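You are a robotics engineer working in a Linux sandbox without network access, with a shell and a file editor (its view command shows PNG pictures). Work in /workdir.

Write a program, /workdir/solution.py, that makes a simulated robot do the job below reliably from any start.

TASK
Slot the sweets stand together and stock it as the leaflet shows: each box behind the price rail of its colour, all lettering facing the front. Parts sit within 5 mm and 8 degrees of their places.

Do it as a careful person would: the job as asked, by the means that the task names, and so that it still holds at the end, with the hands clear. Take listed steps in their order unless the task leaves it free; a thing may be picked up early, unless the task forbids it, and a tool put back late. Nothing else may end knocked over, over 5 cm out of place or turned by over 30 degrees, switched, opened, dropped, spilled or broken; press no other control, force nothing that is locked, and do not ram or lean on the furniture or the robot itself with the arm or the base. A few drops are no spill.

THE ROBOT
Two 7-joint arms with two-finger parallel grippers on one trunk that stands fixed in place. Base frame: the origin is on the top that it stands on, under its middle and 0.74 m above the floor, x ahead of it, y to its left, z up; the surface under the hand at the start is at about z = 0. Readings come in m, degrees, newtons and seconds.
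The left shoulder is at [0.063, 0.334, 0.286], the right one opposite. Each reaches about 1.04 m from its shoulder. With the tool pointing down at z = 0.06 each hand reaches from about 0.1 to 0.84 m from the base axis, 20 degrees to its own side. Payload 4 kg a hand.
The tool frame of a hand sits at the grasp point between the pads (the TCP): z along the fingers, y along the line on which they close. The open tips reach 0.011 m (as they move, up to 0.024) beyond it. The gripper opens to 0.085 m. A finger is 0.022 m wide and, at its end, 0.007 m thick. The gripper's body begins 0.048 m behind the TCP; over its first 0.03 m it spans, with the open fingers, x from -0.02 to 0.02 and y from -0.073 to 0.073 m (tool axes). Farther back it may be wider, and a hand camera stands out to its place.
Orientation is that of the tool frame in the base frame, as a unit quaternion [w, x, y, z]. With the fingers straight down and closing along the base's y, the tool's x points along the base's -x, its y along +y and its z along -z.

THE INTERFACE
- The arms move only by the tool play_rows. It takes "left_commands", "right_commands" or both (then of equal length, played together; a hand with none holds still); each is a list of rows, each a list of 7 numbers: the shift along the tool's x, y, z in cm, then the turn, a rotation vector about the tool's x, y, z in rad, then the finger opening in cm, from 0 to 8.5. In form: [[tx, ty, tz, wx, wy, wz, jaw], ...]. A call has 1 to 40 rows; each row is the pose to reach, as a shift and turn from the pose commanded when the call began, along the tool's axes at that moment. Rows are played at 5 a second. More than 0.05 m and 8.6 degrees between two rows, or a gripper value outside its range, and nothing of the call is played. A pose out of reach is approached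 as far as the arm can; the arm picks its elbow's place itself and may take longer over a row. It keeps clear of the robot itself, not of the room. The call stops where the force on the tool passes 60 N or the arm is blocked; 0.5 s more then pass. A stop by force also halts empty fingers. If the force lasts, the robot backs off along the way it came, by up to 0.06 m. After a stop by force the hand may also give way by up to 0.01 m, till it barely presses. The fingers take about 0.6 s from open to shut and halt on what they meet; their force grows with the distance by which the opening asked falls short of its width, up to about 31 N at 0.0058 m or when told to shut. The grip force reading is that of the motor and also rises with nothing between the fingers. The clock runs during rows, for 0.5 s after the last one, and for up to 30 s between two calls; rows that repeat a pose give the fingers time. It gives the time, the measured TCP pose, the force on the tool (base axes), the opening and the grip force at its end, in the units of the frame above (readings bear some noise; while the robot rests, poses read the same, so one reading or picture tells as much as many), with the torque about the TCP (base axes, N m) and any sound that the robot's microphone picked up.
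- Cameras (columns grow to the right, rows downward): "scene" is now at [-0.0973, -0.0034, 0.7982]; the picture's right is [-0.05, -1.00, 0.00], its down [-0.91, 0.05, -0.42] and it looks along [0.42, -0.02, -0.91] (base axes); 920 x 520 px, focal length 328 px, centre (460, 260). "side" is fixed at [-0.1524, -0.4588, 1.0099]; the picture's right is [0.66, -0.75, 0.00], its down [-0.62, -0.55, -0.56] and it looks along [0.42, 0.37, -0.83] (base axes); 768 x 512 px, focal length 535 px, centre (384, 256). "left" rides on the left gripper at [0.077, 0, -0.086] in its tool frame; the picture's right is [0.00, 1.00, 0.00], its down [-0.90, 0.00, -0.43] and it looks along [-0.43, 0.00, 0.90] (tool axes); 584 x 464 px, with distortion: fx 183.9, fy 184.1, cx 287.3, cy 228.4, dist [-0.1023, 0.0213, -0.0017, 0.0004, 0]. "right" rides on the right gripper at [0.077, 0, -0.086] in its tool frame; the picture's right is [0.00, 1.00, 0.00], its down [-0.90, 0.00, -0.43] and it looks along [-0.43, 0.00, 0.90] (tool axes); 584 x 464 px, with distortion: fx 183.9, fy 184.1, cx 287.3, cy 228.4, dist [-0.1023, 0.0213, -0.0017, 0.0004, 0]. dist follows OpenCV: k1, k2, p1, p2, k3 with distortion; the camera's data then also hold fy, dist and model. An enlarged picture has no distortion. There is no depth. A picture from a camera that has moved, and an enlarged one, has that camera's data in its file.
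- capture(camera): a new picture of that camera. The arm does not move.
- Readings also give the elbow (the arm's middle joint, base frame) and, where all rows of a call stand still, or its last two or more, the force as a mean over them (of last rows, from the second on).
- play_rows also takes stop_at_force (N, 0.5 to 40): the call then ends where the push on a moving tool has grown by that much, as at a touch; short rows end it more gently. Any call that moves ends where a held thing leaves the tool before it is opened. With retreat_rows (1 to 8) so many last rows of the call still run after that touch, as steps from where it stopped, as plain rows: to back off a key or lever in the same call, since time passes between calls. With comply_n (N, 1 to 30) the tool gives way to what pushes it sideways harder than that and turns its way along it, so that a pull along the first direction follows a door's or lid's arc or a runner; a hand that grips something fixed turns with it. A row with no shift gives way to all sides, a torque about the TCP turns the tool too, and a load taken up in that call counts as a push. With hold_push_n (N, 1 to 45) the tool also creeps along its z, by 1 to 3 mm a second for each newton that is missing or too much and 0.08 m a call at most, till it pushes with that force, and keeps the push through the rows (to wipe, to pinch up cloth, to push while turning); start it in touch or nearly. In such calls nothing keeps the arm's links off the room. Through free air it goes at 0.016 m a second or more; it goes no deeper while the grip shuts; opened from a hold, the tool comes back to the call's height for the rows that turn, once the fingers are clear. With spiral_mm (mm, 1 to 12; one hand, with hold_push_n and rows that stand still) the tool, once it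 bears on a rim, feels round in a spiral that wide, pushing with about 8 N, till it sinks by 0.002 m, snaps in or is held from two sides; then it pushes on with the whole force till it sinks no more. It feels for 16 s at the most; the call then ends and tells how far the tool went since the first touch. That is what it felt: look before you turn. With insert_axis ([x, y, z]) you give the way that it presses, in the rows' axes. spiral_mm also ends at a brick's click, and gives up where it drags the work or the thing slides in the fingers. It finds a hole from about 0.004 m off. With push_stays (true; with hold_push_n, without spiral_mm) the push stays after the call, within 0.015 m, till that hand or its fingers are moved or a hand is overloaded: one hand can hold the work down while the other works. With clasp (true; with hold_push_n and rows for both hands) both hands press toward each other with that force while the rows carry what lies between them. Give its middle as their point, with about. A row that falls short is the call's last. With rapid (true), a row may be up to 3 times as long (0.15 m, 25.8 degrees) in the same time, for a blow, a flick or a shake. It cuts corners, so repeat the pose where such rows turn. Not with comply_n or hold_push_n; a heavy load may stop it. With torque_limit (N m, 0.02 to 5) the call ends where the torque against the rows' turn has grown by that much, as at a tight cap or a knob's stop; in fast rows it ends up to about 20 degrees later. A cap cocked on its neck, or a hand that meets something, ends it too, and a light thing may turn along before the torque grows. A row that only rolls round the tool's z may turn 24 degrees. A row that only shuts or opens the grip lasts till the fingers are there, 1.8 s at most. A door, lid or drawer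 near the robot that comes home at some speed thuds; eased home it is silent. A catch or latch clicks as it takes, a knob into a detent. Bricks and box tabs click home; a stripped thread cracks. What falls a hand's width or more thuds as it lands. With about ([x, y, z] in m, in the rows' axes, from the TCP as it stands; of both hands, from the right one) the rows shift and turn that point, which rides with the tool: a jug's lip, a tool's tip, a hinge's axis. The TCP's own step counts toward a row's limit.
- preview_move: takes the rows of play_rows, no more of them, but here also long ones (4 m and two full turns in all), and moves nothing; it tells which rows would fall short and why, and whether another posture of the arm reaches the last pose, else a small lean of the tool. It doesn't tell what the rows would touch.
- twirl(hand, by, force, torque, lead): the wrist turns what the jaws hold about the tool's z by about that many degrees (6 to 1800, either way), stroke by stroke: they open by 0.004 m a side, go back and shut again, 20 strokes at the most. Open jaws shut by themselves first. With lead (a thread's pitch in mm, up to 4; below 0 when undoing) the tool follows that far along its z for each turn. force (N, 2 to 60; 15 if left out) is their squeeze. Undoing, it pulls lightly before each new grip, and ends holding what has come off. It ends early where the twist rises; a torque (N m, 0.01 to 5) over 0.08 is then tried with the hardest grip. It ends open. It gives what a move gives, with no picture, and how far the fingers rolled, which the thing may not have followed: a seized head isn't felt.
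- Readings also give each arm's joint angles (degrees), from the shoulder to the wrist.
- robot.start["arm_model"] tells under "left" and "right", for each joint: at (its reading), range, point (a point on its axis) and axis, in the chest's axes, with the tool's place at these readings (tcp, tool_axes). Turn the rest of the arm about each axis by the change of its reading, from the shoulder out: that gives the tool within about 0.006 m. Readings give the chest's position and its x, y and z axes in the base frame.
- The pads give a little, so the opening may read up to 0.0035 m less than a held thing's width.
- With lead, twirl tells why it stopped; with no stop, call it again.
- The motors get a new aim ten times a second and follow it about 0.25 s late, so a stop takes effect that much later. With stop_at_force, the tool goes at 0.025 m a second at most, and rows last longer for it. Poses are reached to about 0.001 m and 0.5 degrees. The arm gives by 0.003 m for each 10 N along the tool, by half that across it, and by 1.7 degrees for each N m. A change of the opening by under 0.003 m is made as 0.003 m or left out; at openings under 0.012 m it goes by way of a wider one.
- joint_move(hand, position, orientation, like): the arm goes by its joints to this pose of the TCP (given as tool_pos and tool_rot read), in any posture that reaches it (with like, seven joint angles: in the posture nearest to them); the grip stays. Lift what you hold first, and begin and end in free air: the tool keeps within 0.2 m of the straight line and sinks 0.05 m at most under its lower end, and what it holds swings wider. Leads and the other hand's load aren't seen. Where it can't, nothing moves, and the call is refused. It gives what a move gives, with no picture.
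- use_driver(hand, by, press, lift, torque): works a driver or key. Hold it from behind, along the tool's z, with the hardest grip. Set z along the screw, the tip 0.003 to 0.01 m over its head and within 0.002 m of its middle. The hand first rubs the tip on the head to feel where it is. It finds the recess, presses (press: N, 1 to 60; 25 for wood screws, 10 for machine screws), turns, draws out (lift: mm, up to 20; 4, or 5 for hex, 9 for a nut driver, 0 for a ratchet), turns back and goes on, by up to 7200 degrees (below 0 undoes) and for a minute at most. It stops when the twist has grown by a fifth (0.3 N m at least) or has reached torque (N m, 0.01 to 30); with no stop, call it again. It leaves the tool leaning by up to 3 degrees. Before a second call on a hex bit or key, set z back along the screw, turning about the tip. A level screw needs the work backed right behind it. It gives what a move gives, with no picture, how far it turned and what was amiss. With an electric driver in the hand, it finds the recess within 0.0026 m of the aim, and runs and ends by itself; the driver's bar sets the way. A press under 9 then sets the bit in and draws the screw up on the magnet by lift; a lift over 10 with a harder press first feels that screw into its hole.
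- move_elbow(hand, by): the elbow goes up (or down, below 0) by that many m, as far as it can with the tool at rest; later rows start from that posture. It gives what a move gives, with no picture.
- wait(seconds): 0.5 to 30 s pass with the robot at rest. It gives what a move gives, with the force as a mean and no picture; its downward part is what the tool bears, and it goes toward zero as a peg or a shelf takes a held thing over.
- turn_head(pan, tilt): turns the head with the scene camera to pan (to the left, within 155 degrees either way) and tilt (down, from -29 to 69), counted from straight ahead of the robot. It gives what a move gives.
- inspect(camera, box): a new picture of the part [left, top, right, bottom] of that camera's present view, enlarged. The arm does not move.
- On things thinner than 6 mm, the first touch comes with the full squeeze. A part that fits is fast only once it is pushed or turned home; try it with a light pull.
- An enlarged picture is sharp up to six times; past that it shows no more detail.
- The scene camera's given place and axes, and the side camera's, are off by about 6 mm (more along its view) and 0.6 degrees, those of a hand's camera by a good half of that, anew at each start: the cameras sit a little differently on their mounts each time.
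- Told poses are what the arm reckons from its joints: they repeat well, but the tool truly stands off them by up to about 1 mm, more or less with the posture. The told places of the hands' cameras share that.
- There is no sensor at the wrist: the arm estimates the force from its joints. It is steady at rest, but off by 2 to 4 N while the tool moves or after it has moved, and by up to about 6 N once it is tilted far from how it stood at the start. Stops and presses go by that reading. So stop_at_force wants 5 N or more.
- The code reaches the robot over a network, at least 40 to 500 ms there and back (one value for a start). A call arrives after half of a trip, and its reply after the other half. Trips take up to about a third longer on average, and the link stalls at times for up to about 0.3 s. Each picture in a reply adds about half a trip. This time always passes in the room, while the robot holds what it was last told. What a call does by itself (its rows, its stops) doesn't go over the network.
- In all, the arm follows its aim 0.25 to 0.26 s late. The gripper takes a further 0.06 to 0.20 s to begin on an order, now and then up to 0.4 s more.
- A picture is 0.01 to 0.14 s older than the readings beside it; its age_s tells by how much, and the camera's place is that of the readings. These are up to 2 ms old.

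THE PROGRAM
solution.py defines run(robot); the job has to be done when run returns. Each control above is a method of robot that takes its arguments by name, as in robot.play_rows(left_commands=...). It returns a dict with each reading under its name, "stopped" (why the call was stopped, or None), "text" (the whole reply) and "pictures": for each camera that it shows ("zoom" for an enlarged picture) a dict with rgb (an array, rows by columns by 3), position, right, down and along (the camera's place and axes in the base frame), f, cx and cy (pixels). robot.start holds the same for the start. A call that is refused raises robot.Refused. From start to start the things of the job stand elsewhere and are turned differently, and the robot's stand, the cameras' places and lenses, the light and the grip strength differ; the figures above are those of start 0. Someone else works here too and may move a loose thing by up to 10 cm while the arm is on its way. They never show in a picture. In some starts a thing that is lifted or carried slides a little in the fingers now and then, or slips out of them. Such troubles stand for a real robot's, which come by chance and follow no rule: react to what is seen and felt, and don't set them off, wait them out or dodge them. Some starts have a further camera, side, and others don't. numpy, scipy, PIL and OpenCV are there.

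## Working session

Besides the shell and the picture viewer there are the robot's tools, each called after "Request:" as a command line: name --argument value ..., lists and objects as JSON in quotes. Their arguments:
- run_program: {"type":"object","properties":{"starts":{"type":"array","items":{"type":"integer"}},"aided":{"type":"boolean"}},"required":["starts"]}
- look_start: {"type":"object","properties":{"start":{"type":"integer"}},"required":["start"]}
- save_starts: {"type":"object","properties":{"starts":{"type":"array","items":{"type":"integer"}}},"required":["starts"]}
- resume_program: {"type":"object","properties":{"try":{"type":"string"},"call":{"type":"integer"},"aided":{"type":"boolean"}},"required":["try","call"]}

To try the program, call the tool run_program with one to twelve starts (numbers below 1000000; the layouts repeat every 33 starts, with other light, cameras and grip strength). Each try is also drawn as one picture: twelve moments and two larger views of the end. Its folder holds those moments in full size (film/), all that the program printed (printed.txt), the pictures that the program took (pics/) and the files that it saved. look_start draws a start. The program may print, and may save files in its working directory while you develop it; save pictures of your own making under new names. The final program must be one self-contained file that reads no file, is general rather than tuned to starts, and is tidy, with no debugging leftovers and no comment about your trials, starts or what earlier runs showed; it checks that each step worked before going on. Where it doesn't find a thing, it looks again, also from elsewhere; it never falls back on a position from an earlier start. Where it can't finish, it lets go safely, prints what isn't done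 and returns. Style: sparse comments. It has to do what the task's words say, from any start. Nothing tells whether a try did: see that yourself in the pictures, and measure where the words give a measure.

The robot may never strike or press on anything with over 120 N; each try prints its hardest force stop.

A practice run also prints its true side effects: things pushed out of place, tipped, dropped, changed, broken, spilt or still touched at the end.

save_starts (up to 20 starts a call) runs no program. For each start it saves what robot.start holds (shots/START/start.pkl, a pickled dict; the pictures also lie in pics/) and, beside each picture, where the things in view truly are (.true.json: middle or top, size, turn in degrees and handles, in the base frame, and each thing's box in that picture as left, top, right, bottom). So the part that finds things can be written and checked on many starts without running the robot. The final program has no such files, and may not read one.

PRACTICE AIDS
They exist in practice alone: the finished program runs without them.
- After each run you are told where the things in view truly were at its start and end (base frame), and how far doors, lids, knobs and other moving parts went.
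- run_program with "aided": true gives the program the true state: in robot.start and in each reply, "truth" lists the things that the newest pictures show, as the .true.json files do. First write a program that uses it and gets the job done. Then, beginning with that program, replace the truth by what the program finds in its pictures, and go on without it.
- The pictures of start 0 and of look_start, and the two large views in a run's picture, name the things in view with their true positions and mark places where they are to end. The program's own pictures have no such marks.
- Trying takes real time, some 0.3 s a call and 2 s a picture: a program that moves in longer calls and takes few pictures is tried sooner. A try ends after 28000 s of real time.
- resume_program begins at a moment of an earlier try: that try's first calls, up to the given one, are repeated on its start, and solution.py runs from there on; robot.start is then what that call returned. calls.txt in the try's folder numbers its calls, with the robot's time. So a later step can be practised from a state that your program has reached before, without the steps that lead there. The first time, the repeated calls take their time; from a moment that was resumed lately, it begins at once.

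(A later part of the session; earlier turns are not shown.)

```bash
cd /workdir && ls && wc -l src/*.py && cat src/p1_geom.py
```

```text
a.txt
b.txt
base_lib.py
bases.pkl
build.py
dbg.py
ed.py
lastrun.sh
lay.py
lg.sh
m.png
m0.png
m1.png
m18.png
m9.png
m_base.py
m_hand.py
m_room.py
m_shelf.py
m_side.py
m_side2.py
m_side3.py
meas.py
mont.py
old
out
pics
replay.py
runs
shots
sol.py
solution.py
src
start0
t_cart.py
t_cart2.py
t_det.py
t_grab.py
t_ik.py
t_leaf.py
t_lean.py
t_mast.py
t_over.py
t_plan.py
t_px.py
t_red.py
t_stock.py
t_top.py
t_track.py
t_why.py
tr.py
tr_start12.pkl
tr_start16.pkl
xb.pkl
   41 src/dev.py
  353 src/p1_geom.py
  348 src/p2_vision.py
  137 src/p3_robot.py
  227 src/p4_plan.py
  341 src/p5_job.py
  346 src/p6_job.py
    7 src/p9_run.py
 1800 total
"""Assembles and stocks the sweets stand. Lengths are in mm, angles in degrees, poses are 4x4 matrices."""
import itertools

import cv2
import numpy as np
from numpy.linalg import inv, norm
from scipy.spatial.transform import Rotation

HANDS = ('left', 'right')
X, Y, Z = np.eye(3)


# ---------------------------------------------------------------- geometry

def pose(p=(0, 0, 0), R=None):
    T = np.eye(4)
    T[:3, 3] = p
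    if R is not None:
        T[:3, :3] = R
    return T


def shift(x=0., y=0., z=0.):
    return pose((x, y, z))


def turn(axis, angle):
    return pose(R=Rotation.from_rotvec(np.radians(angle) * np.asarray(axis, float)).as_matrix())


def twist(v):
    """Pose (or poses) from a shift and a rotation vector."""
    v = np.asarray(v, float)
    T = np.zeros(v.shape[:-1] + (4, 4))
    T[..., :3, :3] = Rotation.from_rotvec(np.radians(v[..., 3:])).as_matrix()
    T[..., :3, 3] = v[..., :3]
    T[..., 3, 3] = 1
    return T


def untwist(T):
    return np.r_[T[:3, 3], np.degrees(Rotation.from_matrix(T[:3, :3]).as_rotvec())]


def apart(A, B):
    v = untwist(inv(A) @ B)
    return norm(v[:3]), norm(v[3:])


def apply(T, P):
    return np.asarray(P, float) @ T[:3, :3].T + T[:3, 3]


def unit(v):
    return v / np.maximum(norm(v, axis=-1, keepdims=True), 1e-9)


def heading(T):
    return np.degrees(np.arctan2(T[1, 0] - T[0, 1], T[0, 0] + T[1, 1]))


def flat(x, y, z, yaw):
    return shift(x, y, z) @ turn(Z, yaw)


def chain(a, b, n):
    """Spheres (x, y, z, radius) from a to b."""
    return np.linspace(np.asarray(a, float), np.asarray(b, float), n, axis=-2)


class Solid:
    """A set of oriented boxes."""

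    def __init__(self, c, R, h):
        self.c, self.R, self.h = c, R, h

    @classmethod
    def of(cls, *spans):
        s = np.array(spans, float).reshape(-1, 3, 2)
        return cls(s.mean(2), np.tile(np.eye(3), (len(s), 1, 1)), abs(s[..., 1] - s[..., 0]) / 2)

    @classmethod
    def join(cls, solids):
        solids = [cls.of(), *solids]
        return cls(*(np.concatenate([getattr(s, k) for s in solids]) for k in 'cRh'))

    def at(self, T):
        T = np.reshape(T, (-1, 1, 4, 4))
        c = (T[..., :3, :3] @ self.c[..., None])[..., 0] + T[..., :3, 3]
        return Solid(c.reshape(-1, 3), (T[..., :3, :3] @ self.R).reshape(-1, 3, 3), np.tile(self.h, (len(T), 1)))

    def grown(self, by):
        return Solid(self.c, self.R, np.maximum(self.h + by, .1))

    def corners(self):
        signs = np.array(list(itertools.product((-1, 1), repeat=3)))
        return (self.c[:, None] + (signs * self.h[:, None]) @ self.R.transpose(0, 2, 1)).reshape(-1, 3)

    def local(self, P):
        return (P[None] - self.c[:, None]) @ self.R

    def distance(self, P):
        """Signed distance of each point from each box."""
        q = abs(self.local(P)) - self.h[:, None]
        return norm(np.maximum(q, 0), axis=2) + np.minimum(q.max(2), 0)

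    def gap_to_spheres(self, S):
        return (self.distance(S[:, :3]) - S[:, 3]).min(initial=np.inf)

    def gap(self, other, enough=40.):
        j, i = np.nonzero(other.distance(self.c) - norm(self.h, axis=1) < enough)
        if not len(i):
            return enough
        A, B = self.R[i], other.R[j]
        a, b = A.transpose(0, 2, 1), B.transpose(0, 2, 1)
        axes = np.concatenate([a, b, unit(np.cross(a[:, :, None], b[:, None]).reshape(-1, 9, 3))], 1)
        sep = (abs(axes @ (other.c[j] - self.c[i])[..., None]) - abs(axes @ A) @ self.h[i][..., None]
               - abs(axes @ B) @ other.h[j][..., None])[..., 0]
        sep[norm(axes, axis=2) < .5] = -np.inf
        return min(enough, sep.max(1).min())

    def hides(self, eye, P):
        o = self.local(eye[None])
        d = self.local(P) - o
        d = np.where(abs(d) < 1e-9, 1e-9, d)
        mid, half = -o / d, self.h[:, None] / abs(d)
        near, far = (mid - half).max(2), (mid + half).min(2)
        return ((near < far) & (near > 0) & (near < 1)).any(0)


def spheres_hide(S, eye, P):
    d = P - eye
    length = norm(d, axis=1)
    c = S[:, :3] - eye
    along = np.clip(c @ (d / length[:, None]).T, 0, length)
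    return (((c ** 2).sum(1)[:, None] - along ** 2 < S[:, 3:] ** 2) & (along > 0)).any(0)


def sphere_gap(A, B):
    return (norm(A[:, None, :3] - B[:, :3], axis=2) - A[:, 3:] - B[:, 3]).min()


# ---------------------------------------------------------------- the parts
# Each part's frame is the stand's: x from the front to the back, z up, the origin in the middle of its foot.
# An edge is its two ends, the normals of its two faces and the widths of those faces.

BASE_TOP, SLOT_DEPTH, SIDE_Y = 22., 12., 98.
STEP_X, STEP_Z, TAB_HEIGHT = (-72., -12., 48.), (30., 66., 102.), 15.
POST_X, POST_TOP, HEADER_FOOT = 91., 200., 170.
SHELF_TOP, GROOVE_X, GROOVE_DEPTH = 12., -21.5, 8.
POCKET_X, POCKET_PITCH, POCKET_DEPTH = 5., 62., 6.
ROW_COLOURS = ('red', 'green', 'blue')


def edge(a, b, n1, n2, w1, w2):
    return np.r_[a, b, n1, n2, w1, w2]


def prism(outline, u, v, thickness):
    """Edges of a plate whose outline runs counter-clockwise in the u-v plane."""
    P = np.array(outline, float) @ [u, v]
    w = np.cross(u, v)
    d = np.roll(P, -1, 0) - P
    n, length, half = np.cross(unit(d), w), norm(d, axis=1), w * thickness / 2
    edges = []
    for i, p in enumerate(P):
        if length[i] > 5:
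            edges += [edge(p + s * half, p + d[i] + s * half, n[i], s * w, thickness, 20) for s in (-1, 1)]
        if np.cross(d[i - 1], d[i]) @ w > 0:
            edges.append(edge(p - half, p + half, n[i - 1], n[i], length[i - 1], length[i]))
    return edges


def block(x, y, z, rounded=0.):
    x, z = x / 2 - rounded, z - rounded
    return prism([(-x, rounded), (x, rounded), (x, z), (-x, z)], X, Z, y - 2 * rounded)


def rim(x0, x1, y0, y1, z, depth):
    """Edges round a recess in a top face; one without depth is a printed patch."""
    P = np.array([(x0, y0, z), (x1, y0, z), (x1, y1, z), (x0, y1, z)], float)
    return [edge(a, b, Z, np.cross(Z, unit(b - a)), 20, depth) for a, b in zip(P, np.roll(P, -1, 0))]


def side_outline():
    out = [(-102, 0), (102, 0), (102, POST_TOP), (96.8, POST_TOP), (94.3, 196), (94.3, 185), (87.7, 185),
           (87.7, 196), (85.2, POST_TOP), (80, POST_TOP), (80, STEP_Z[2])]
    for x, z, below in zip(STEP_X[::-1], STEP_Z[::-1], (STEP_Z[1], STEP_Z[0], None)):
        top = z + TAB_HEIGHT
        out += [(x + 8, z), (x + 8, top - 1.5), (x + 6.5, top), (x - 6.5, top), (x - 8, top - 1.5), (x - 8, z),
                (x - 30, z)] + ([(x - 30, below)] if below else [])
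    return out


def header_outline():
    out = [(-115, 0)]
    for y in (-SIDE_Y, SIDE_Y):
        out += [(y - 6.8, 0), (y - 4.8, 3), (y - 4.8, 15), (y + 4.8, 15), (y + 4.8, 3), (y + 6.8, 0)]
    return out + [(115, 0), (115, 62), (-115, 62)]


class Shape:
    def __init__(self, edges, *spans):
        self.solid = Solid.of(*spans)
        corners = self.solid.corners()
        self.size = np.ptp(corners, axis=0)
        self.centre = corners.min(0) + self.size / 2
        edges = np.array(edges)
        lengths = norm(edges[:, 3:6] - edges[:, :3], axis=1)
        counts = np.clip(np.round(1.4 * np.sqrt(lengths)), 3, 18).astype(int)
        t = np.concatenate([(np.arange(n) + 1) / (n + 1) for n in counts])[:, None]
        e = np.repeat(edges, counts, 0)
        self.points = e[:, :3] * (1 - t) + e[:, 3:6] * t
        self.along = unit(e[:, 3:6] - e[:, :3])
        self.normals = e[:, 6:12].reshape(-1, 2, 3)
        self.widths = e[:, 12:]
        self.index = np.repeat(np.arange(len(edges)), counts)  #D
        self.edges = edges  #D


SHAPES = {
    'base': Shape(block(224, 240, BASE_TOP) + rim(-110, -100, -85, 85, BASE_TOP, 0)
                  + [e for y in (-SIDE_Y, SIDE_Y) for e in rim(-102.7, 102.7, y - 4.6, y + 4.6, BASE_TOP, SLOT_DEPTH)],
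                  (-112, 112, -120, 120, 0, BASE_TOP)),
    'side': Shape(prism(side_outline(), X, Z, 8),
                  *[(x - 30, 102, -4, 4, 0, z) for x, z in zip(STEP_X, STEP_Z)],
                  *[(x - 8, x + 8, -4, 4, z, z + TAB_HEIGHT) for x, z in zip(STEP_X, STEP_Z)],
                  (80, 102, -4, 4, 102, 185), (80, 86, -4, 4, 185, POST_TOP), (96, 102, -4, 4, 185, POST_TOP)),
    'shelf': Shape(block(56, 220, SHELF_TOP) + rim(-24, -19, -85.7, 85.7, SHELF_TOP, GROOVE_DEPTH)
                   + [e for y in (-SIDE_Y, SIDE_Y) for e in rim(-8.7, 8.7, y - 4.75, y + 4.75, SHELF_TOP, SHELF_TOP)]
                   + [e for y in (-POCKET_PITCH, 0, POCKET_PITCH)
                      for e in rim(-11.15, 21.15, y - 21.15, y + 21.15, SHELF_TOP, POCKET_DEPTH)],
                   (-28, 28, -110, 110, 0, SHELF_TOP)),
    'header': Shape(prism(header_outline(), Y, Z, 5), (-2.5, 2.5, -115, 115, 15, 62), (-2.5, 2.5, -91, 91, 0, 15),
                    (-2.5, 2.5, -115, -105, 0, 15), (-2.5, 2.5, 105, 115, 0, 15)),
    'rail': Shape(block(4, 170, 26), (-2, 2, -85, 85, 0, 26)),
    'box': Shape(block(30, 40, 56, .45), (-15, 15, -20, 20, 0, 56)),
}


class Part:
    def __init__(self, kind, colour, T):
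        self.kind, self.colour, self.T = kind, colour, T
        self.shape = SHAPES[kind]
        self.seat = None

    def __str__(self):
        return f'{self.colour} {self.kind}'

    def solid(self):
        return self.shape.solid.at(self.T)

    def centre(self):
        return apply(self.T, self.shape.centre)


# ---------------------------------------------------------------- the robot's body

MAST = np.vstack([chain((0, 0, 10, 48), (0, 0, 100, 42), 3), chain((50, 0, 55, 32), (50, 0, 95, 32), 2),
                  chain((-18, 0, 120, 30), (-155, 0, 740, 27), 22), [(-130, 0, 820, 90)]])


def tip_reach(width):
    """How far the fingertips stand beyond the tool's origin at this opening."""
    return np.interp(width, (24, 40, 56, 70, 85), (24, 22.5, 20, 16.5, 11))


def hand_solid(width):
    w, tip = width / 2, tip_reach(width)
    ky, kz = (np.interp(width, (0, 24, 40, 56, 85), v) for v in ((62, 66, 67.5, 68.5, 69), (-62, -69, -74, -79, -87)))
    spans = [(-19.5, 19.5, -25, 25, -70, -46), (-19.5, 19.5, -42, 42, -100, -62), (-38, 38, -38, 38, -170, -100),
             (-55, -31, -15, 15, -120, -83), (64, 100, -14, 14, -115, -83), (35, 70, -10, 10, -125, -100),
             (35, 80, -47, 47, -170, -135), (-19.5, 19.5, -w - 16, w + 16, -70, tip - 45)]
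    link = np.array([0, ky - w - 32, kz - tip + 48])
    links = []
    for s in (-1, 1):
        spans += [(-11, 11, s * w, s * (w + 7.5), tip - 8, tip), (-11, 11, s * w, s * (w + 13), tip - 40, tip - 6),
                  (-14, 14, s * w, s * (w + 30), tip - 54, tip - 40), (-14, 14, s * 20, s * (ky - 3), kz - 9, kz + 6)]
        slant = turn(X, -s * np.degrees(np.arctan2(link[1], link[2])))
        links.append(Solid.of((-14, 14, -7, 7, -4, norm(link) + 4)).at(shift(0, s * (w + 25), tip - 48) @ slant))
    return Solid.join([Solid.of(*spans), *links])


class Kinematics:
    def __init__(self, start, hand):
        model = start['arm_model'][hand]
        chest = pose(1000 * np.array(start['chest position']), np.array(start['chest axes']).T)
        self.zero = np.array(model['at'])
        self.limit = np.array(model['range'])
        self.points = apply(chest, 1000 * np.array(model['point']))
        self.axes = unit(np.array(model['axis']) @ chest[:3, :3].T)
        self.hats = np.array([np.cross(np.eye(3), a) for a in self.axes])
        self.tool = chest @ pose(1000 * np.array(model['tcp']),
                                 Rotation.from_matrix(np.array(model['tool_axes']).T).as_matrix())

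    def forward(self, q):
        """Tool poses, joint points and joint axes for rows of joint angles."""
        d = np.radians(np.atleast_2d(q) - self.zero)[..., None, None]
        steps = np.eye(3) + np.sin(d) * self.hats + (1 - np.cos(d)) * (self.hats @ self.hats)
        M = np.tile(np.eye(4), (len(d), 1, 1))
        P, A = np.empty((2, len(d), 7, 3))
        for i in range(7):
            P[:, i] = M[:, :3, :3] @ self.points[i] + M[:, :3, 3]
            A[:, i] = M[:, :3, :3] @ self.axes[i]
            M[:, :3, :3] = M[:, :3, :3] @ steps[:, i]
            M[:, :3, 3] = P[:, i] - M[:, :3, :3] @ self.points[i]
        return M @ self.tool, P, A

    def solve(self, T, q, keep_swivel=False, rounds=14):
        """Joint angles near q that reach T, and whether they do."""
        q = np.array(q, float, ndmin=2)
        for _ in range(rounds):
            now, P, A = self.forward(q)
            spin = Rotation.from_matrix(T[..., :3, :3] @ now[:, :3, :3].transpose(0, 2, 1)).as_rotvec()
            e = np.c_[T[..., :3, 3] - now[:, :3, 3], 300 * spin]
            if abs(e).max() < .1:
                break
            J = np.concatenate([np.cross(A, now[:, None, :3, 3] - P), 300 * A], 2)
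            if keep_swivel:
                J[:, 2] = 0
            step = (J @ np.linalg.solve(J.transpose(0, 2, 1) @ J + 30 * np.eye(6), e[..., None]))[..., 0]
            q += np.degrees(step * np.minimum(1, .6 / np.maximum(abs(step).max(1, keepdims=True), 1e-9)))
        return q, norm(e, axis=1) < .5

    def margin(self, q):
        """Degrees to the nearest joint limit or stretched-out elbow."""
        q = np.atleast_2d(q)
        return np.minimum(np.minimum(q - self.limit[:, 0], self.limit[:, 1] - q).min(1), q[:, 3] - 12)

    def postures(self, T):
        wrist = apply(T, (0, 0, -309)) - self.points[1]
        if not 245 < norm(wrist) < 730:
            return np.zeros((0, 7))
        swivels = np.array([0, -20, 20, -40, 40, -65, 65])
        q = np.tile([np.degrees(np.arctan2(wrist[1], wrist[0])) * np.sign(self.axes[0, 2]), 20, 0, 95, 0, 60, 0],
                    (len(swivels), 1))
        q[:, 2] = swivels
        now, _, A = self.forward(q)
        x = now[:, :3, 0]
        q[:, 6] = np.degrees(np.arctan2((np.cross(x, T[:3, 0]) * A[:, 6]).sum(1), x @ T[:3, 0]))
        q, ok = self.solve(T, q, keep_swivel=True)
        q = (q[ok] + 180) % 360 - 180
        return q[self.margin(q) > 3]

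    def spheres(self, q):
        """The column, the upper arm, the forearm and the wrist as spheres, for each row of q."""
        P = self.forward(q)[1]

        def at(i, r):
            return np.c_[P[:, i], np.full(len(P), r)]
        foot = at(0, 48) * (1, 1, 0, 1)
        return np.concatenate([chain(foot, at(0, 48), 5), chain(at(0, 50), at(1, 64), 4), chain(at(1, 54), at(3, 54), 10),
                               chain(at(3, 52), at(5, 46), 8), chain(at(5, 48), at(6, 44), 5)], 1)
```

```bash
cd /workdir && cat src/p2_vision.py
```

```text
# ---------------------------------------------------------------- vision

TONES = {
    'yellow': lambda r, g, b: (np.minimum(r, g) - 1.6 * b) / .6,
    'red': lambda r, g, b: (r - 1.2 * np.maximum(g, b) - 1.2 * abs(g - b)) / .7,
    'green': lambda r, g, b: (g - 1.07 * np.maximum(r, b)) / .3,
    'blue': lambda r, g, b: (b - 1.1 * np.maximum(r, g)) / .5,
    'tan': lambda r, g, b: np.minimum(r - 1.1 * b, np.minimum(5 * (b - .28 * r), 6 * (g - .58 * r))) / .45,
    'white': lambda r, g, b: np.log(np.minimum(np.minimum(r, g), b) + .15) / .55 + 3,
}
RANDOM = np.random.default_rng(0)


def sample(image, uv):
    shape = uv.shape[:-1]
    uv = uv.reshape(-1, shape[-1], 2).astype(np.float32)
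    out = cv2.remap(image, uv, None, cv2.INTER_LINEAR, borderMode=cv2.BORDER_REPLICATE)
    return out.reshape(shape + image.shape[2:])


def told_pose(picture):
    axes = np.array([picture['right'], picture['down'], picture['along']]).T
    return pose(1000 * np.array(picture['position']), Rotation.from_matrix(axes).as_matrix())


class Camera:
    def __init__(self, picture):
        self.lens = {k: v for k, v in picture.items() if k != 'rgb'}
        self.size = picture['rgb'].shape[1::-1]
        self.offset = np.eye(4)
        rgb = picture['rgb'][::4, ::4].reshape(-1, 3).astype(float)
        rgb = rgb[(rgb.min(1) > 50) & (rgb.max(1) < 240)]
        self.gains = np.ones(3)
        for spread in (.3, .15):
            even = rgb * self.gains
            grey = rgb[np.ptp(even, axis=1) < spread * even.max(1)]
            if len(grey) > 100:
                self.gains = 1 / np.median(grey / grey.mean(1, keepdims=True), 0)

    def frame(self, local):
        """The box in the camera's own picture round points given in its frame."""
        lens = self.lens
        xy = np.clip(local[:, :2] / np.maximum(local[:, 2:], 20), -1.7, 1.7)
        k, r2 = lens.get('dist', (0, 0)), np.minimum((xy ** 2).sum(1, keepdims=True), 4)
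        uv = xy * (1 + k[0] * r2 + k[1] * r2 ** 2) * lens['f'] + (lens['cx'], lens['cy'])
        size = np.array(self.size)
        lo = np.clip(uv.min(0) - 6, 0, size - 60)
        hi = np.clip(uv.max(0) + 6, lo + 58, size - 1)
        return [int(v) for v in (*lo, *hi)]


class View:
    """An undistorted picture, with the robot's body as it stood then."""

    def __init__(self, picture, camera, hands, arms):
        self.told = told_pose(picture)
        self.T = self.told @ camera.offset
        self.f, self.middle = picture['f'], np.array([picture['cx'], picture['cy']])
        self.size = np.array(picture['rgb'].shape[1::-1])
        self.hands, self.arms = hands.grown(1.5), arms
        rgb = (picture['rgb'] * camera.gains).astype(np.float32)
        level = np.clip(np.percentile(rgb[::4, ::4].max(2), 60), 70, 130)
        self.rgb = cv2.GaussianBlur(rgb / np.float32(level), (0, 0), .8)
        self.cache = {}

    @property
    def eye(self):
        return self.T[:3, 3]

    def local(self, P):
        return (P - self.eye) @ self.T[:3, :3]

    def project(self, P):
        c = self.local(P)
        return c[..., :2] / np.maximum(c[..., 2:], 1) * self.f + self.middle

    def contains(self, uv, border=3):
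        return ((uv > border) & (uv < self.size - 1 - border)).all(-1)

    def scale(self, p):
        """Pixels to a mm at the point p."""
        return self.f / max(self.local(p)[2], 30)

    def shows(self, P, scenery):
        ok = self.contains(self.project(P)) & (self.local(P)[:, 2] > 30)
        near = P[ok] + .6 * unit(self.eye - P[ok])
        ok[ok] = ~(Solid.join([self.hands, scenery]).hides(self.eye, near) | spheres_hide(self.arms, self.eye, near))
        return ok

    def tone(self, colour):
        if colour not in self.cache:
            self.cache[colour] = np.maximum(TONES[colour](*self.rgb.transpose(2, 0, 1)), 0)
        return self.cache[colour]

    def slopes(self, colour, blur):
        blur = round(float(np.clip(blur, .7, 8)), 1)
        if (colour, blur) not in self.cache:
            soft = cv2.GaussianBlur(self.tone(colour), (0, 0), blur)
            self.cache[colour, blur] = np.dstack(np.gradient(soft)[::-1]) * np.float32(2.5 * np.hypot(blur, 1.2))
        return self.cache[colour, blur]

    def open_mask(self, scenery=None):
        """Where neither the robot nor the given scenery is in the picture."""
        if 'open' not in self.cache:
            u, v = np.meshgrid(*(np.arange(2.5, n, 6) for n in self.size))
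            rays = np.c_[(np.c_[u.ravel(), v.ravel()] - self.middle) / self.f, np.ones(u.size)]
            far = 3000 * rays @ self.T[:3, :3].T
            self.cache['open'] = far, u.shape, (self.hands.hides(self.eye, self.eye + far)
                                                | spheres_hide(self.arms, self.eye, self.eye + far))
        far, shape, hidden = self.cache['open']
        if scenery is not None:
            hidden = hidden | scenery.hides(self.eye, self.eye + far)
        return cv2.resize(np.float32(~hidden.reshape(shape)), tuple(map(int, self.size)))

    def from_above(self, image, z, area, step):
        """The image laid on the level z; rows run along x and columns along y."""
        x, y = np.meshgrid(np.arange(area[0], area[1], step), np.arange(area[2], area[3], step), indexing='ij')
        uv = self.project(np.dstack([x, y, np.full(x.shape, z)]))
        return sample(image, uv) * self.contains(uv, 0)


class Outline:
    """Points on the edges that a view should show of a part; normals point to the side with more of its colour."""

    def __init__(self, view, part, scenery):
        shape, R = part.shape, part.T[:3, :3]
        P, normals = apply(part.T, shape.points), shape.normals @ R.T
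        facing = (normals * unit(view.eye - P)[:, None]).sum(2)
        printed = shape.widths[:, 1] == 0
        seen = (facing * np.maximum(shape.widths, .1) * view.scale(part.centre()) > 1.2)
        seen[printed, 1] = False
        up = normals[..., 2]
        crease = seen.all(1)
        wide = (facing * shape.widths).min(1) * view.scale(part.centre()) > 3
        owner = np.where(crease, up.argmax(1), seen.argmax(1))
        use = seen.any(1) & (~crease | (wide & (abs(up[:, 0] - up[:, 1]) > .5)))
        use[use] = view.shows(P[use], Solid.join([scenery, part.solid().grown(-.25)]))
        self.view, self.part, self.points = view, part, shape.points[use]
        self.index = shape.index[use]  #D
        P, inward = P[use], -normals[use, 1 - owner[use]]
        uv = view.project(P)
        t = unit(view.project(P + shape.along[use] @ R.T) - uv)
        n = t[:, ::-1] * (1, -1)
        self.normals = n * np.sign(((view.project(P + inward) - uv) * n).sum(1))[:, None]
        self.crease = crease[use]
        self.weights = np.where(self.crease, .4, 1.)

    def world(self):
        return apply(self.part.T, self.points)

    def score(self, moves, blur):
        """How well the picture's edges agree after each of these moves of the part."""
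        if not len(self.points):
            return np.zeros(len(moves))
        every = len(self.points) // 160 + 1
        P = self.world()[::every] @ moves[:, :3, :3].transpose(0, 2, 1) + moves[:, None, :3, 3]
        slopes = self.view.slopes(self.part.colour, blur * self.view.scale(self.part.centre()))
        rise = (sample(slopes, self.view.project(P)) * self.normals[::every]).sum(2)
        rise = np.where(self.crease[::every], np.maximum(rise, -.5 * rise), rise)
        return np.tanh(2.5 * rise) @ self.weights[::every] * every

    def match(self, reach):
        """The distance in pixels from each point to the nearest fitting edge, and how clear that edge is."""
        view = self.view
        reach = max(1.5, reach * view.scale(self.part.centre()))
        steps = np.arange(-np.ceil(reach) - 2, np.ceil(reach) + 2.1, .5)
        line = view.project(self.world())[:, None] + self.normals[:, None] * steps[:, None]
        rgb, tone = sample(view.rgb, line), sample(view.tone(self.part.colour), line)
        change = norm(rgb[:, 3:-1] - rgb[:, 1:-3], axis=2)
        rise = np.tanh(5 * (tone[:, 4:] - tone[:, :-4]))[:, 1:-1]
        rise[self.crease] = np.maximum(rise, -.5 * rise)[self.crease]
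        a, b, c = change[:, :-2], change[:, 1:-1], change[:, 2:]
        steps = steps[3:-3]
        clear = (b >= a) * (b > c) * np.maximum(rise, 0)
        i, k = np.arange(len(line)), (clear * np.sqrt(b) * np.exp(-(steps / reach) ** 2)).argmax(1)
        a, b, c = a[i, k], b[i, k], c[i, k]
        return steps[k] + .25 * np.clip((a - c) / np.minimum(a - 2 * b + c, -1e-6), -2, 2), clear[i, k]

    def support(self):
        """The weight of the points that lie on an edge, and of all of them."""
        if not len(self.points):
            return 0., 0.
        off, clear = self.match(1.)
        near = abs(off) < max(1., .8 * self.view.scale(self.part.centre()))
        return float(self.weights @ (near * np.clip(3 * clear - .3, 0, 1))), float(self.weights.sum())


class Freedom:
    """A small unknown move, shared by parts or by views, with its likely size along and about the pivot's axes."""

    def __init__(self, members, sigma, pivot=None):
        self.members, self.sigma, self.v = members, np.array(sigma, float), np.zeros(6)
        self.pivots = [m.T if pivot is None else pivot for m in members]

    @classmethod
    def of(cls, part, sigma):
        return cls([part], sigma, part.T @ shift(*part.shape.centre))

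    def moves(self, v, i=0):
        return self.pivots[i] @ twist(v) @ inv(self.pivots[i])

    def take(self, v):
        for i, member in enumerate(self.members):
            member.T = self.moves(v, i) @ member.T
        self.v += v


def search(outlines, freedom, spread, blurs=(2., 1.2, .7)):
    """Moves the freedom's parts to where their edges agree best within the spread."""
    spread = np.array(spread, float)
    best = np.zeros((1, 6))
    for i, blur in enumerate(blurs):
        if i == 0:
            v = RANDOM.uniform(-1, 1, (3000, 6)) * spread * RANDOM.choice([.4, 1, 1], (3000, 1))
        else:
            v = best[RANDOM.integers(len(best), size=900)] + RANDOM.normal(size=(900, 6)) * spread * .2 / i ** 1.5
        v = np.vstack([best, v])
        score = sum(o.score(freedom.moves(v), blur) for o in outlines)
        score *= 1 - .03 * ((v / np.maximum(spread, 1e-3)) ** 2).sum(1)
        best = v[np.argsort(-score)[:10]]
    freedom.take(best[0])


def refine(outlines, freedoms, reaches=(2., 1.2, .8)):
    """Robust least squares of the freedoms on the edges found."""
    outlines = [o for o in outlines if len(o.points)]
    prior = 1 / np.maximum(np.concatenate([f.sigma for f in freedoms]), 1e-3) ** 2
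    for reach in reaches if outlines else ():
        rows, offs, clears, sigmas, scales = [], [], [], [], []
        for o in outlines:
            view, P = o.view, o.world()
            c = view.local(P)
            pull = np.c_[o.normals, -(o.normals * c[:, :2]).sum(1) / c[:, 2]] * view.f / c[:, 2:] @ view.T[:3, :3].T
            J = np.zeros((len(P), len(freedoms), 6))
            for k, freedom in enumerate(freedoms):
                for member, F in zip(freedom.members, freedom.pivots):
                    if member is o.part or member is view:
                        row = np.c_[pull @ F[:3, :3], np.radians(np.cross(P - F[:3, 3], pull)) @ F[:3, :3]]
                        J[:, k] = -row if member is view else row
            off, clear = o.match(reach)
            rows.append(J.reshape(len(P), -1))
            offs.append(off)
            clears.append(clear * o.weights)
            sigmas.append(np.hypot(.5, .25 * view.f / c[:, 2]))
            scales.append(np.maximum(.5, .4 * reach * view.f / c[:, 2]))
        J, off, clear, sigma, scale = map(np.concatenate, (rows, offs, clears, sigmas, scales))
        sofar, step = np.concatenate([f.v for f in freedoms]), np.zeros(len(prior))
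        for _ in range(6):
            w = clear / sigma ** 2 / (1 + ((off - J @ step) / scale) ** 2) ** 1.5
            step = np.linalg.solve(J.T * w @ J + np.diag(prior), J.T @ (w * off) - prior * sofar)
        for freedom, v in zip(freedoms, step.reshape(-1, 6)):
            freedom.take(v)


def agreement(outlines):
    """The share of the outline that lies on edges, and the amount."""
    on, whole = np.sum([o.support() for o in outlines], 0)
    return on / max(whole, 1), on


def locate(part, view, scenery, spread, sigma=None):
    """Fits a part that is within the spread of where it is thought to be."""
    freedom = Freedom.of(part, spread if sigma is None else sigma)
    search([Outline(view, part, scenery)], freedom, spread)
    for reaches in ((2., 1.4), (1., .8)):
        refine([Outline(view, part, scenery)], [freedom], reaches)
    return agreement([Outline(view, part, scenery)])


def oblong(length, width, yaw, step):
    n = int(np.hypot(length, width) / 2 / step) + 2
    x, y = np.mgrid[-n:n + 1, -n:n + 1] * step
    c, s = np.cos(np.radians(yaw)), np.sin(np.radians(yaw))
    return abs(c * x + s * y) - width / 2, abs(c * y - s * x) - length / 2


# Levels at which the colour must show, then the footprint along y and x, and the foot's height.
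FOOTPRINTS = {'base': ((22,), 240, 224, 0), 'shelf': ((18,), 220, 56, 8), 'header': ((66,), 230, 5, 6),
              'rail': ((34,), 170, 5, 10), 'box': ((6, 28, 50), 26, 26, 0)}


def guesses(view, kind, colour, area, ignored, count):
    """Rough poses at which the view shows the part's footprint in its colour."""
    levels, length, width, foot = FOOTPRINTS[kind]
    step = 4. if kind == 'base' else 3.
    tone, clear = view.tone(colour), view.open_mask(ignored)
    seen = view.from_above(clear, levels[-1], area, step) > .9
    if not seen.any():
        return []
    if colour == 'white':
        tone = tone - np.percentile(view.from_above(tone, 0, area, step)[seen], 40)
        mask = np.clip(1.6 * tone - .3, 0, 1)
    else:
        size = int(7 * view.f / view.eye[2]) | 1
        mask = cv2.morphologyEx(np.clip(4 * tone - .4, 0, 1), cv2.MORPH_CLOSE, np.ones((size, size)))
    cover = np.float32(np.min([view.from_above(mask, z, area, step) for z in levels], 0) * seen)
    yaws = (0,) if kind == 'box' else np.arange(-45, 45, 3.) if kind == 'base' else np.arange(-90, 90, 4.)
    best, best_yaw = np.full(cover.shape, -9., np.float32), np.zeros(cover.shape)
    for yaw in yaws:
        across, along = oblong(length, width, yaw, step)
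        out = np.maximum(across, along)
        inside = np.clip(.5 - out / step, 0, 1)
        ring = (along > 3) & (along < 30) & (across < 0) if width < 10 else (out > 3) & (out < 12)
        kernel = inside / inside.sum() - (0 if kind == 'box' else .8) * ring / ring.sum()
        if width < 10:
            behind = (across > 4) & (across < 10) & (along < 0)
            kernel -= .5 * behind / behind.sum()
        score = cv2.filter2D(cover, -1, np.float32(kernel), borderType=cv2.BORDER_CONSTANT)
        best_yaw[score > best] = yaw
        best = np.maximum(best, score)
    found = []
    x, y = np.mgrid[:best.shape[0], :best.shape[1]] * step + np.array(area[::2])[:, None, None]
    while len(found) < count and best.max() > .25:
        i = np.unravel_index(best.argmax(), best.shape)
        T = flat(x[i], y[i], foot, best_yaw[i])
        found.append(T)
        u, v = (x - x[i]) * T[0, 0] + (y - y[i]) * T[1, 0], (y - y[i]) * T[0, 0] - (x - x[i]) * T[1, 0]
        best[(abs(u) < max(25, .9 * width)) & (abs(v) < max(25, .6 * length))] = -9
    return found


def settle(kind, colour, T, view, scenery):
    """Fits a part to a rough pose; gives the part, the share of its outline that is found, and the amount."""
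    if kind == 'box':
        starts, spread = [T @ turn(Z, a) for a in range(0, 180, 12)], (12, 12, 0, 0, 0, 7)
    elif kind in ('shelf', 'base'):
        starts, spread = [T @ turn(Z, a) for a in range(0, 360, 180 if kind == 'shelf' else 90)], (9, 14, 0, 0, 0, 4)
    else:
        starts, spread = [T], (9, 14, 0, 0, 0, 4)
    parts = [Part(kind, colour, start) for start in starts]
    if kind == 'box':
        moves = RANDOM.uniform(-1, 1, (250, 6)) * spread

        def promise(part):
            outline = Outline(view, part, scenery)
            return outline.score(Freedom.of(part, spread).moves(moves), 2.).max() / (outline.weights.sum() + 10)
        parts = sorted(parts, key=promise)[-3:]
    results = []
    for part in parts:
        result = locate(part, view, scenery, spread, np.add(spread, (0, 0, 1, .15, .15, 0)))
        if kind == 'shelf':
            result = locate(part, view, scenery, (4, 4, 6, 5, 14, 1.5))
        results.append((part, *result))
    return max(results, key=lambda r: r[1] * r[2])


def detect(view, kind, colour, area, scenery, ignored, count):
    return [settle(kind, colour, T, view, scenery) for T in guesses(view, kind, colour, area, ignored, count)]
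```

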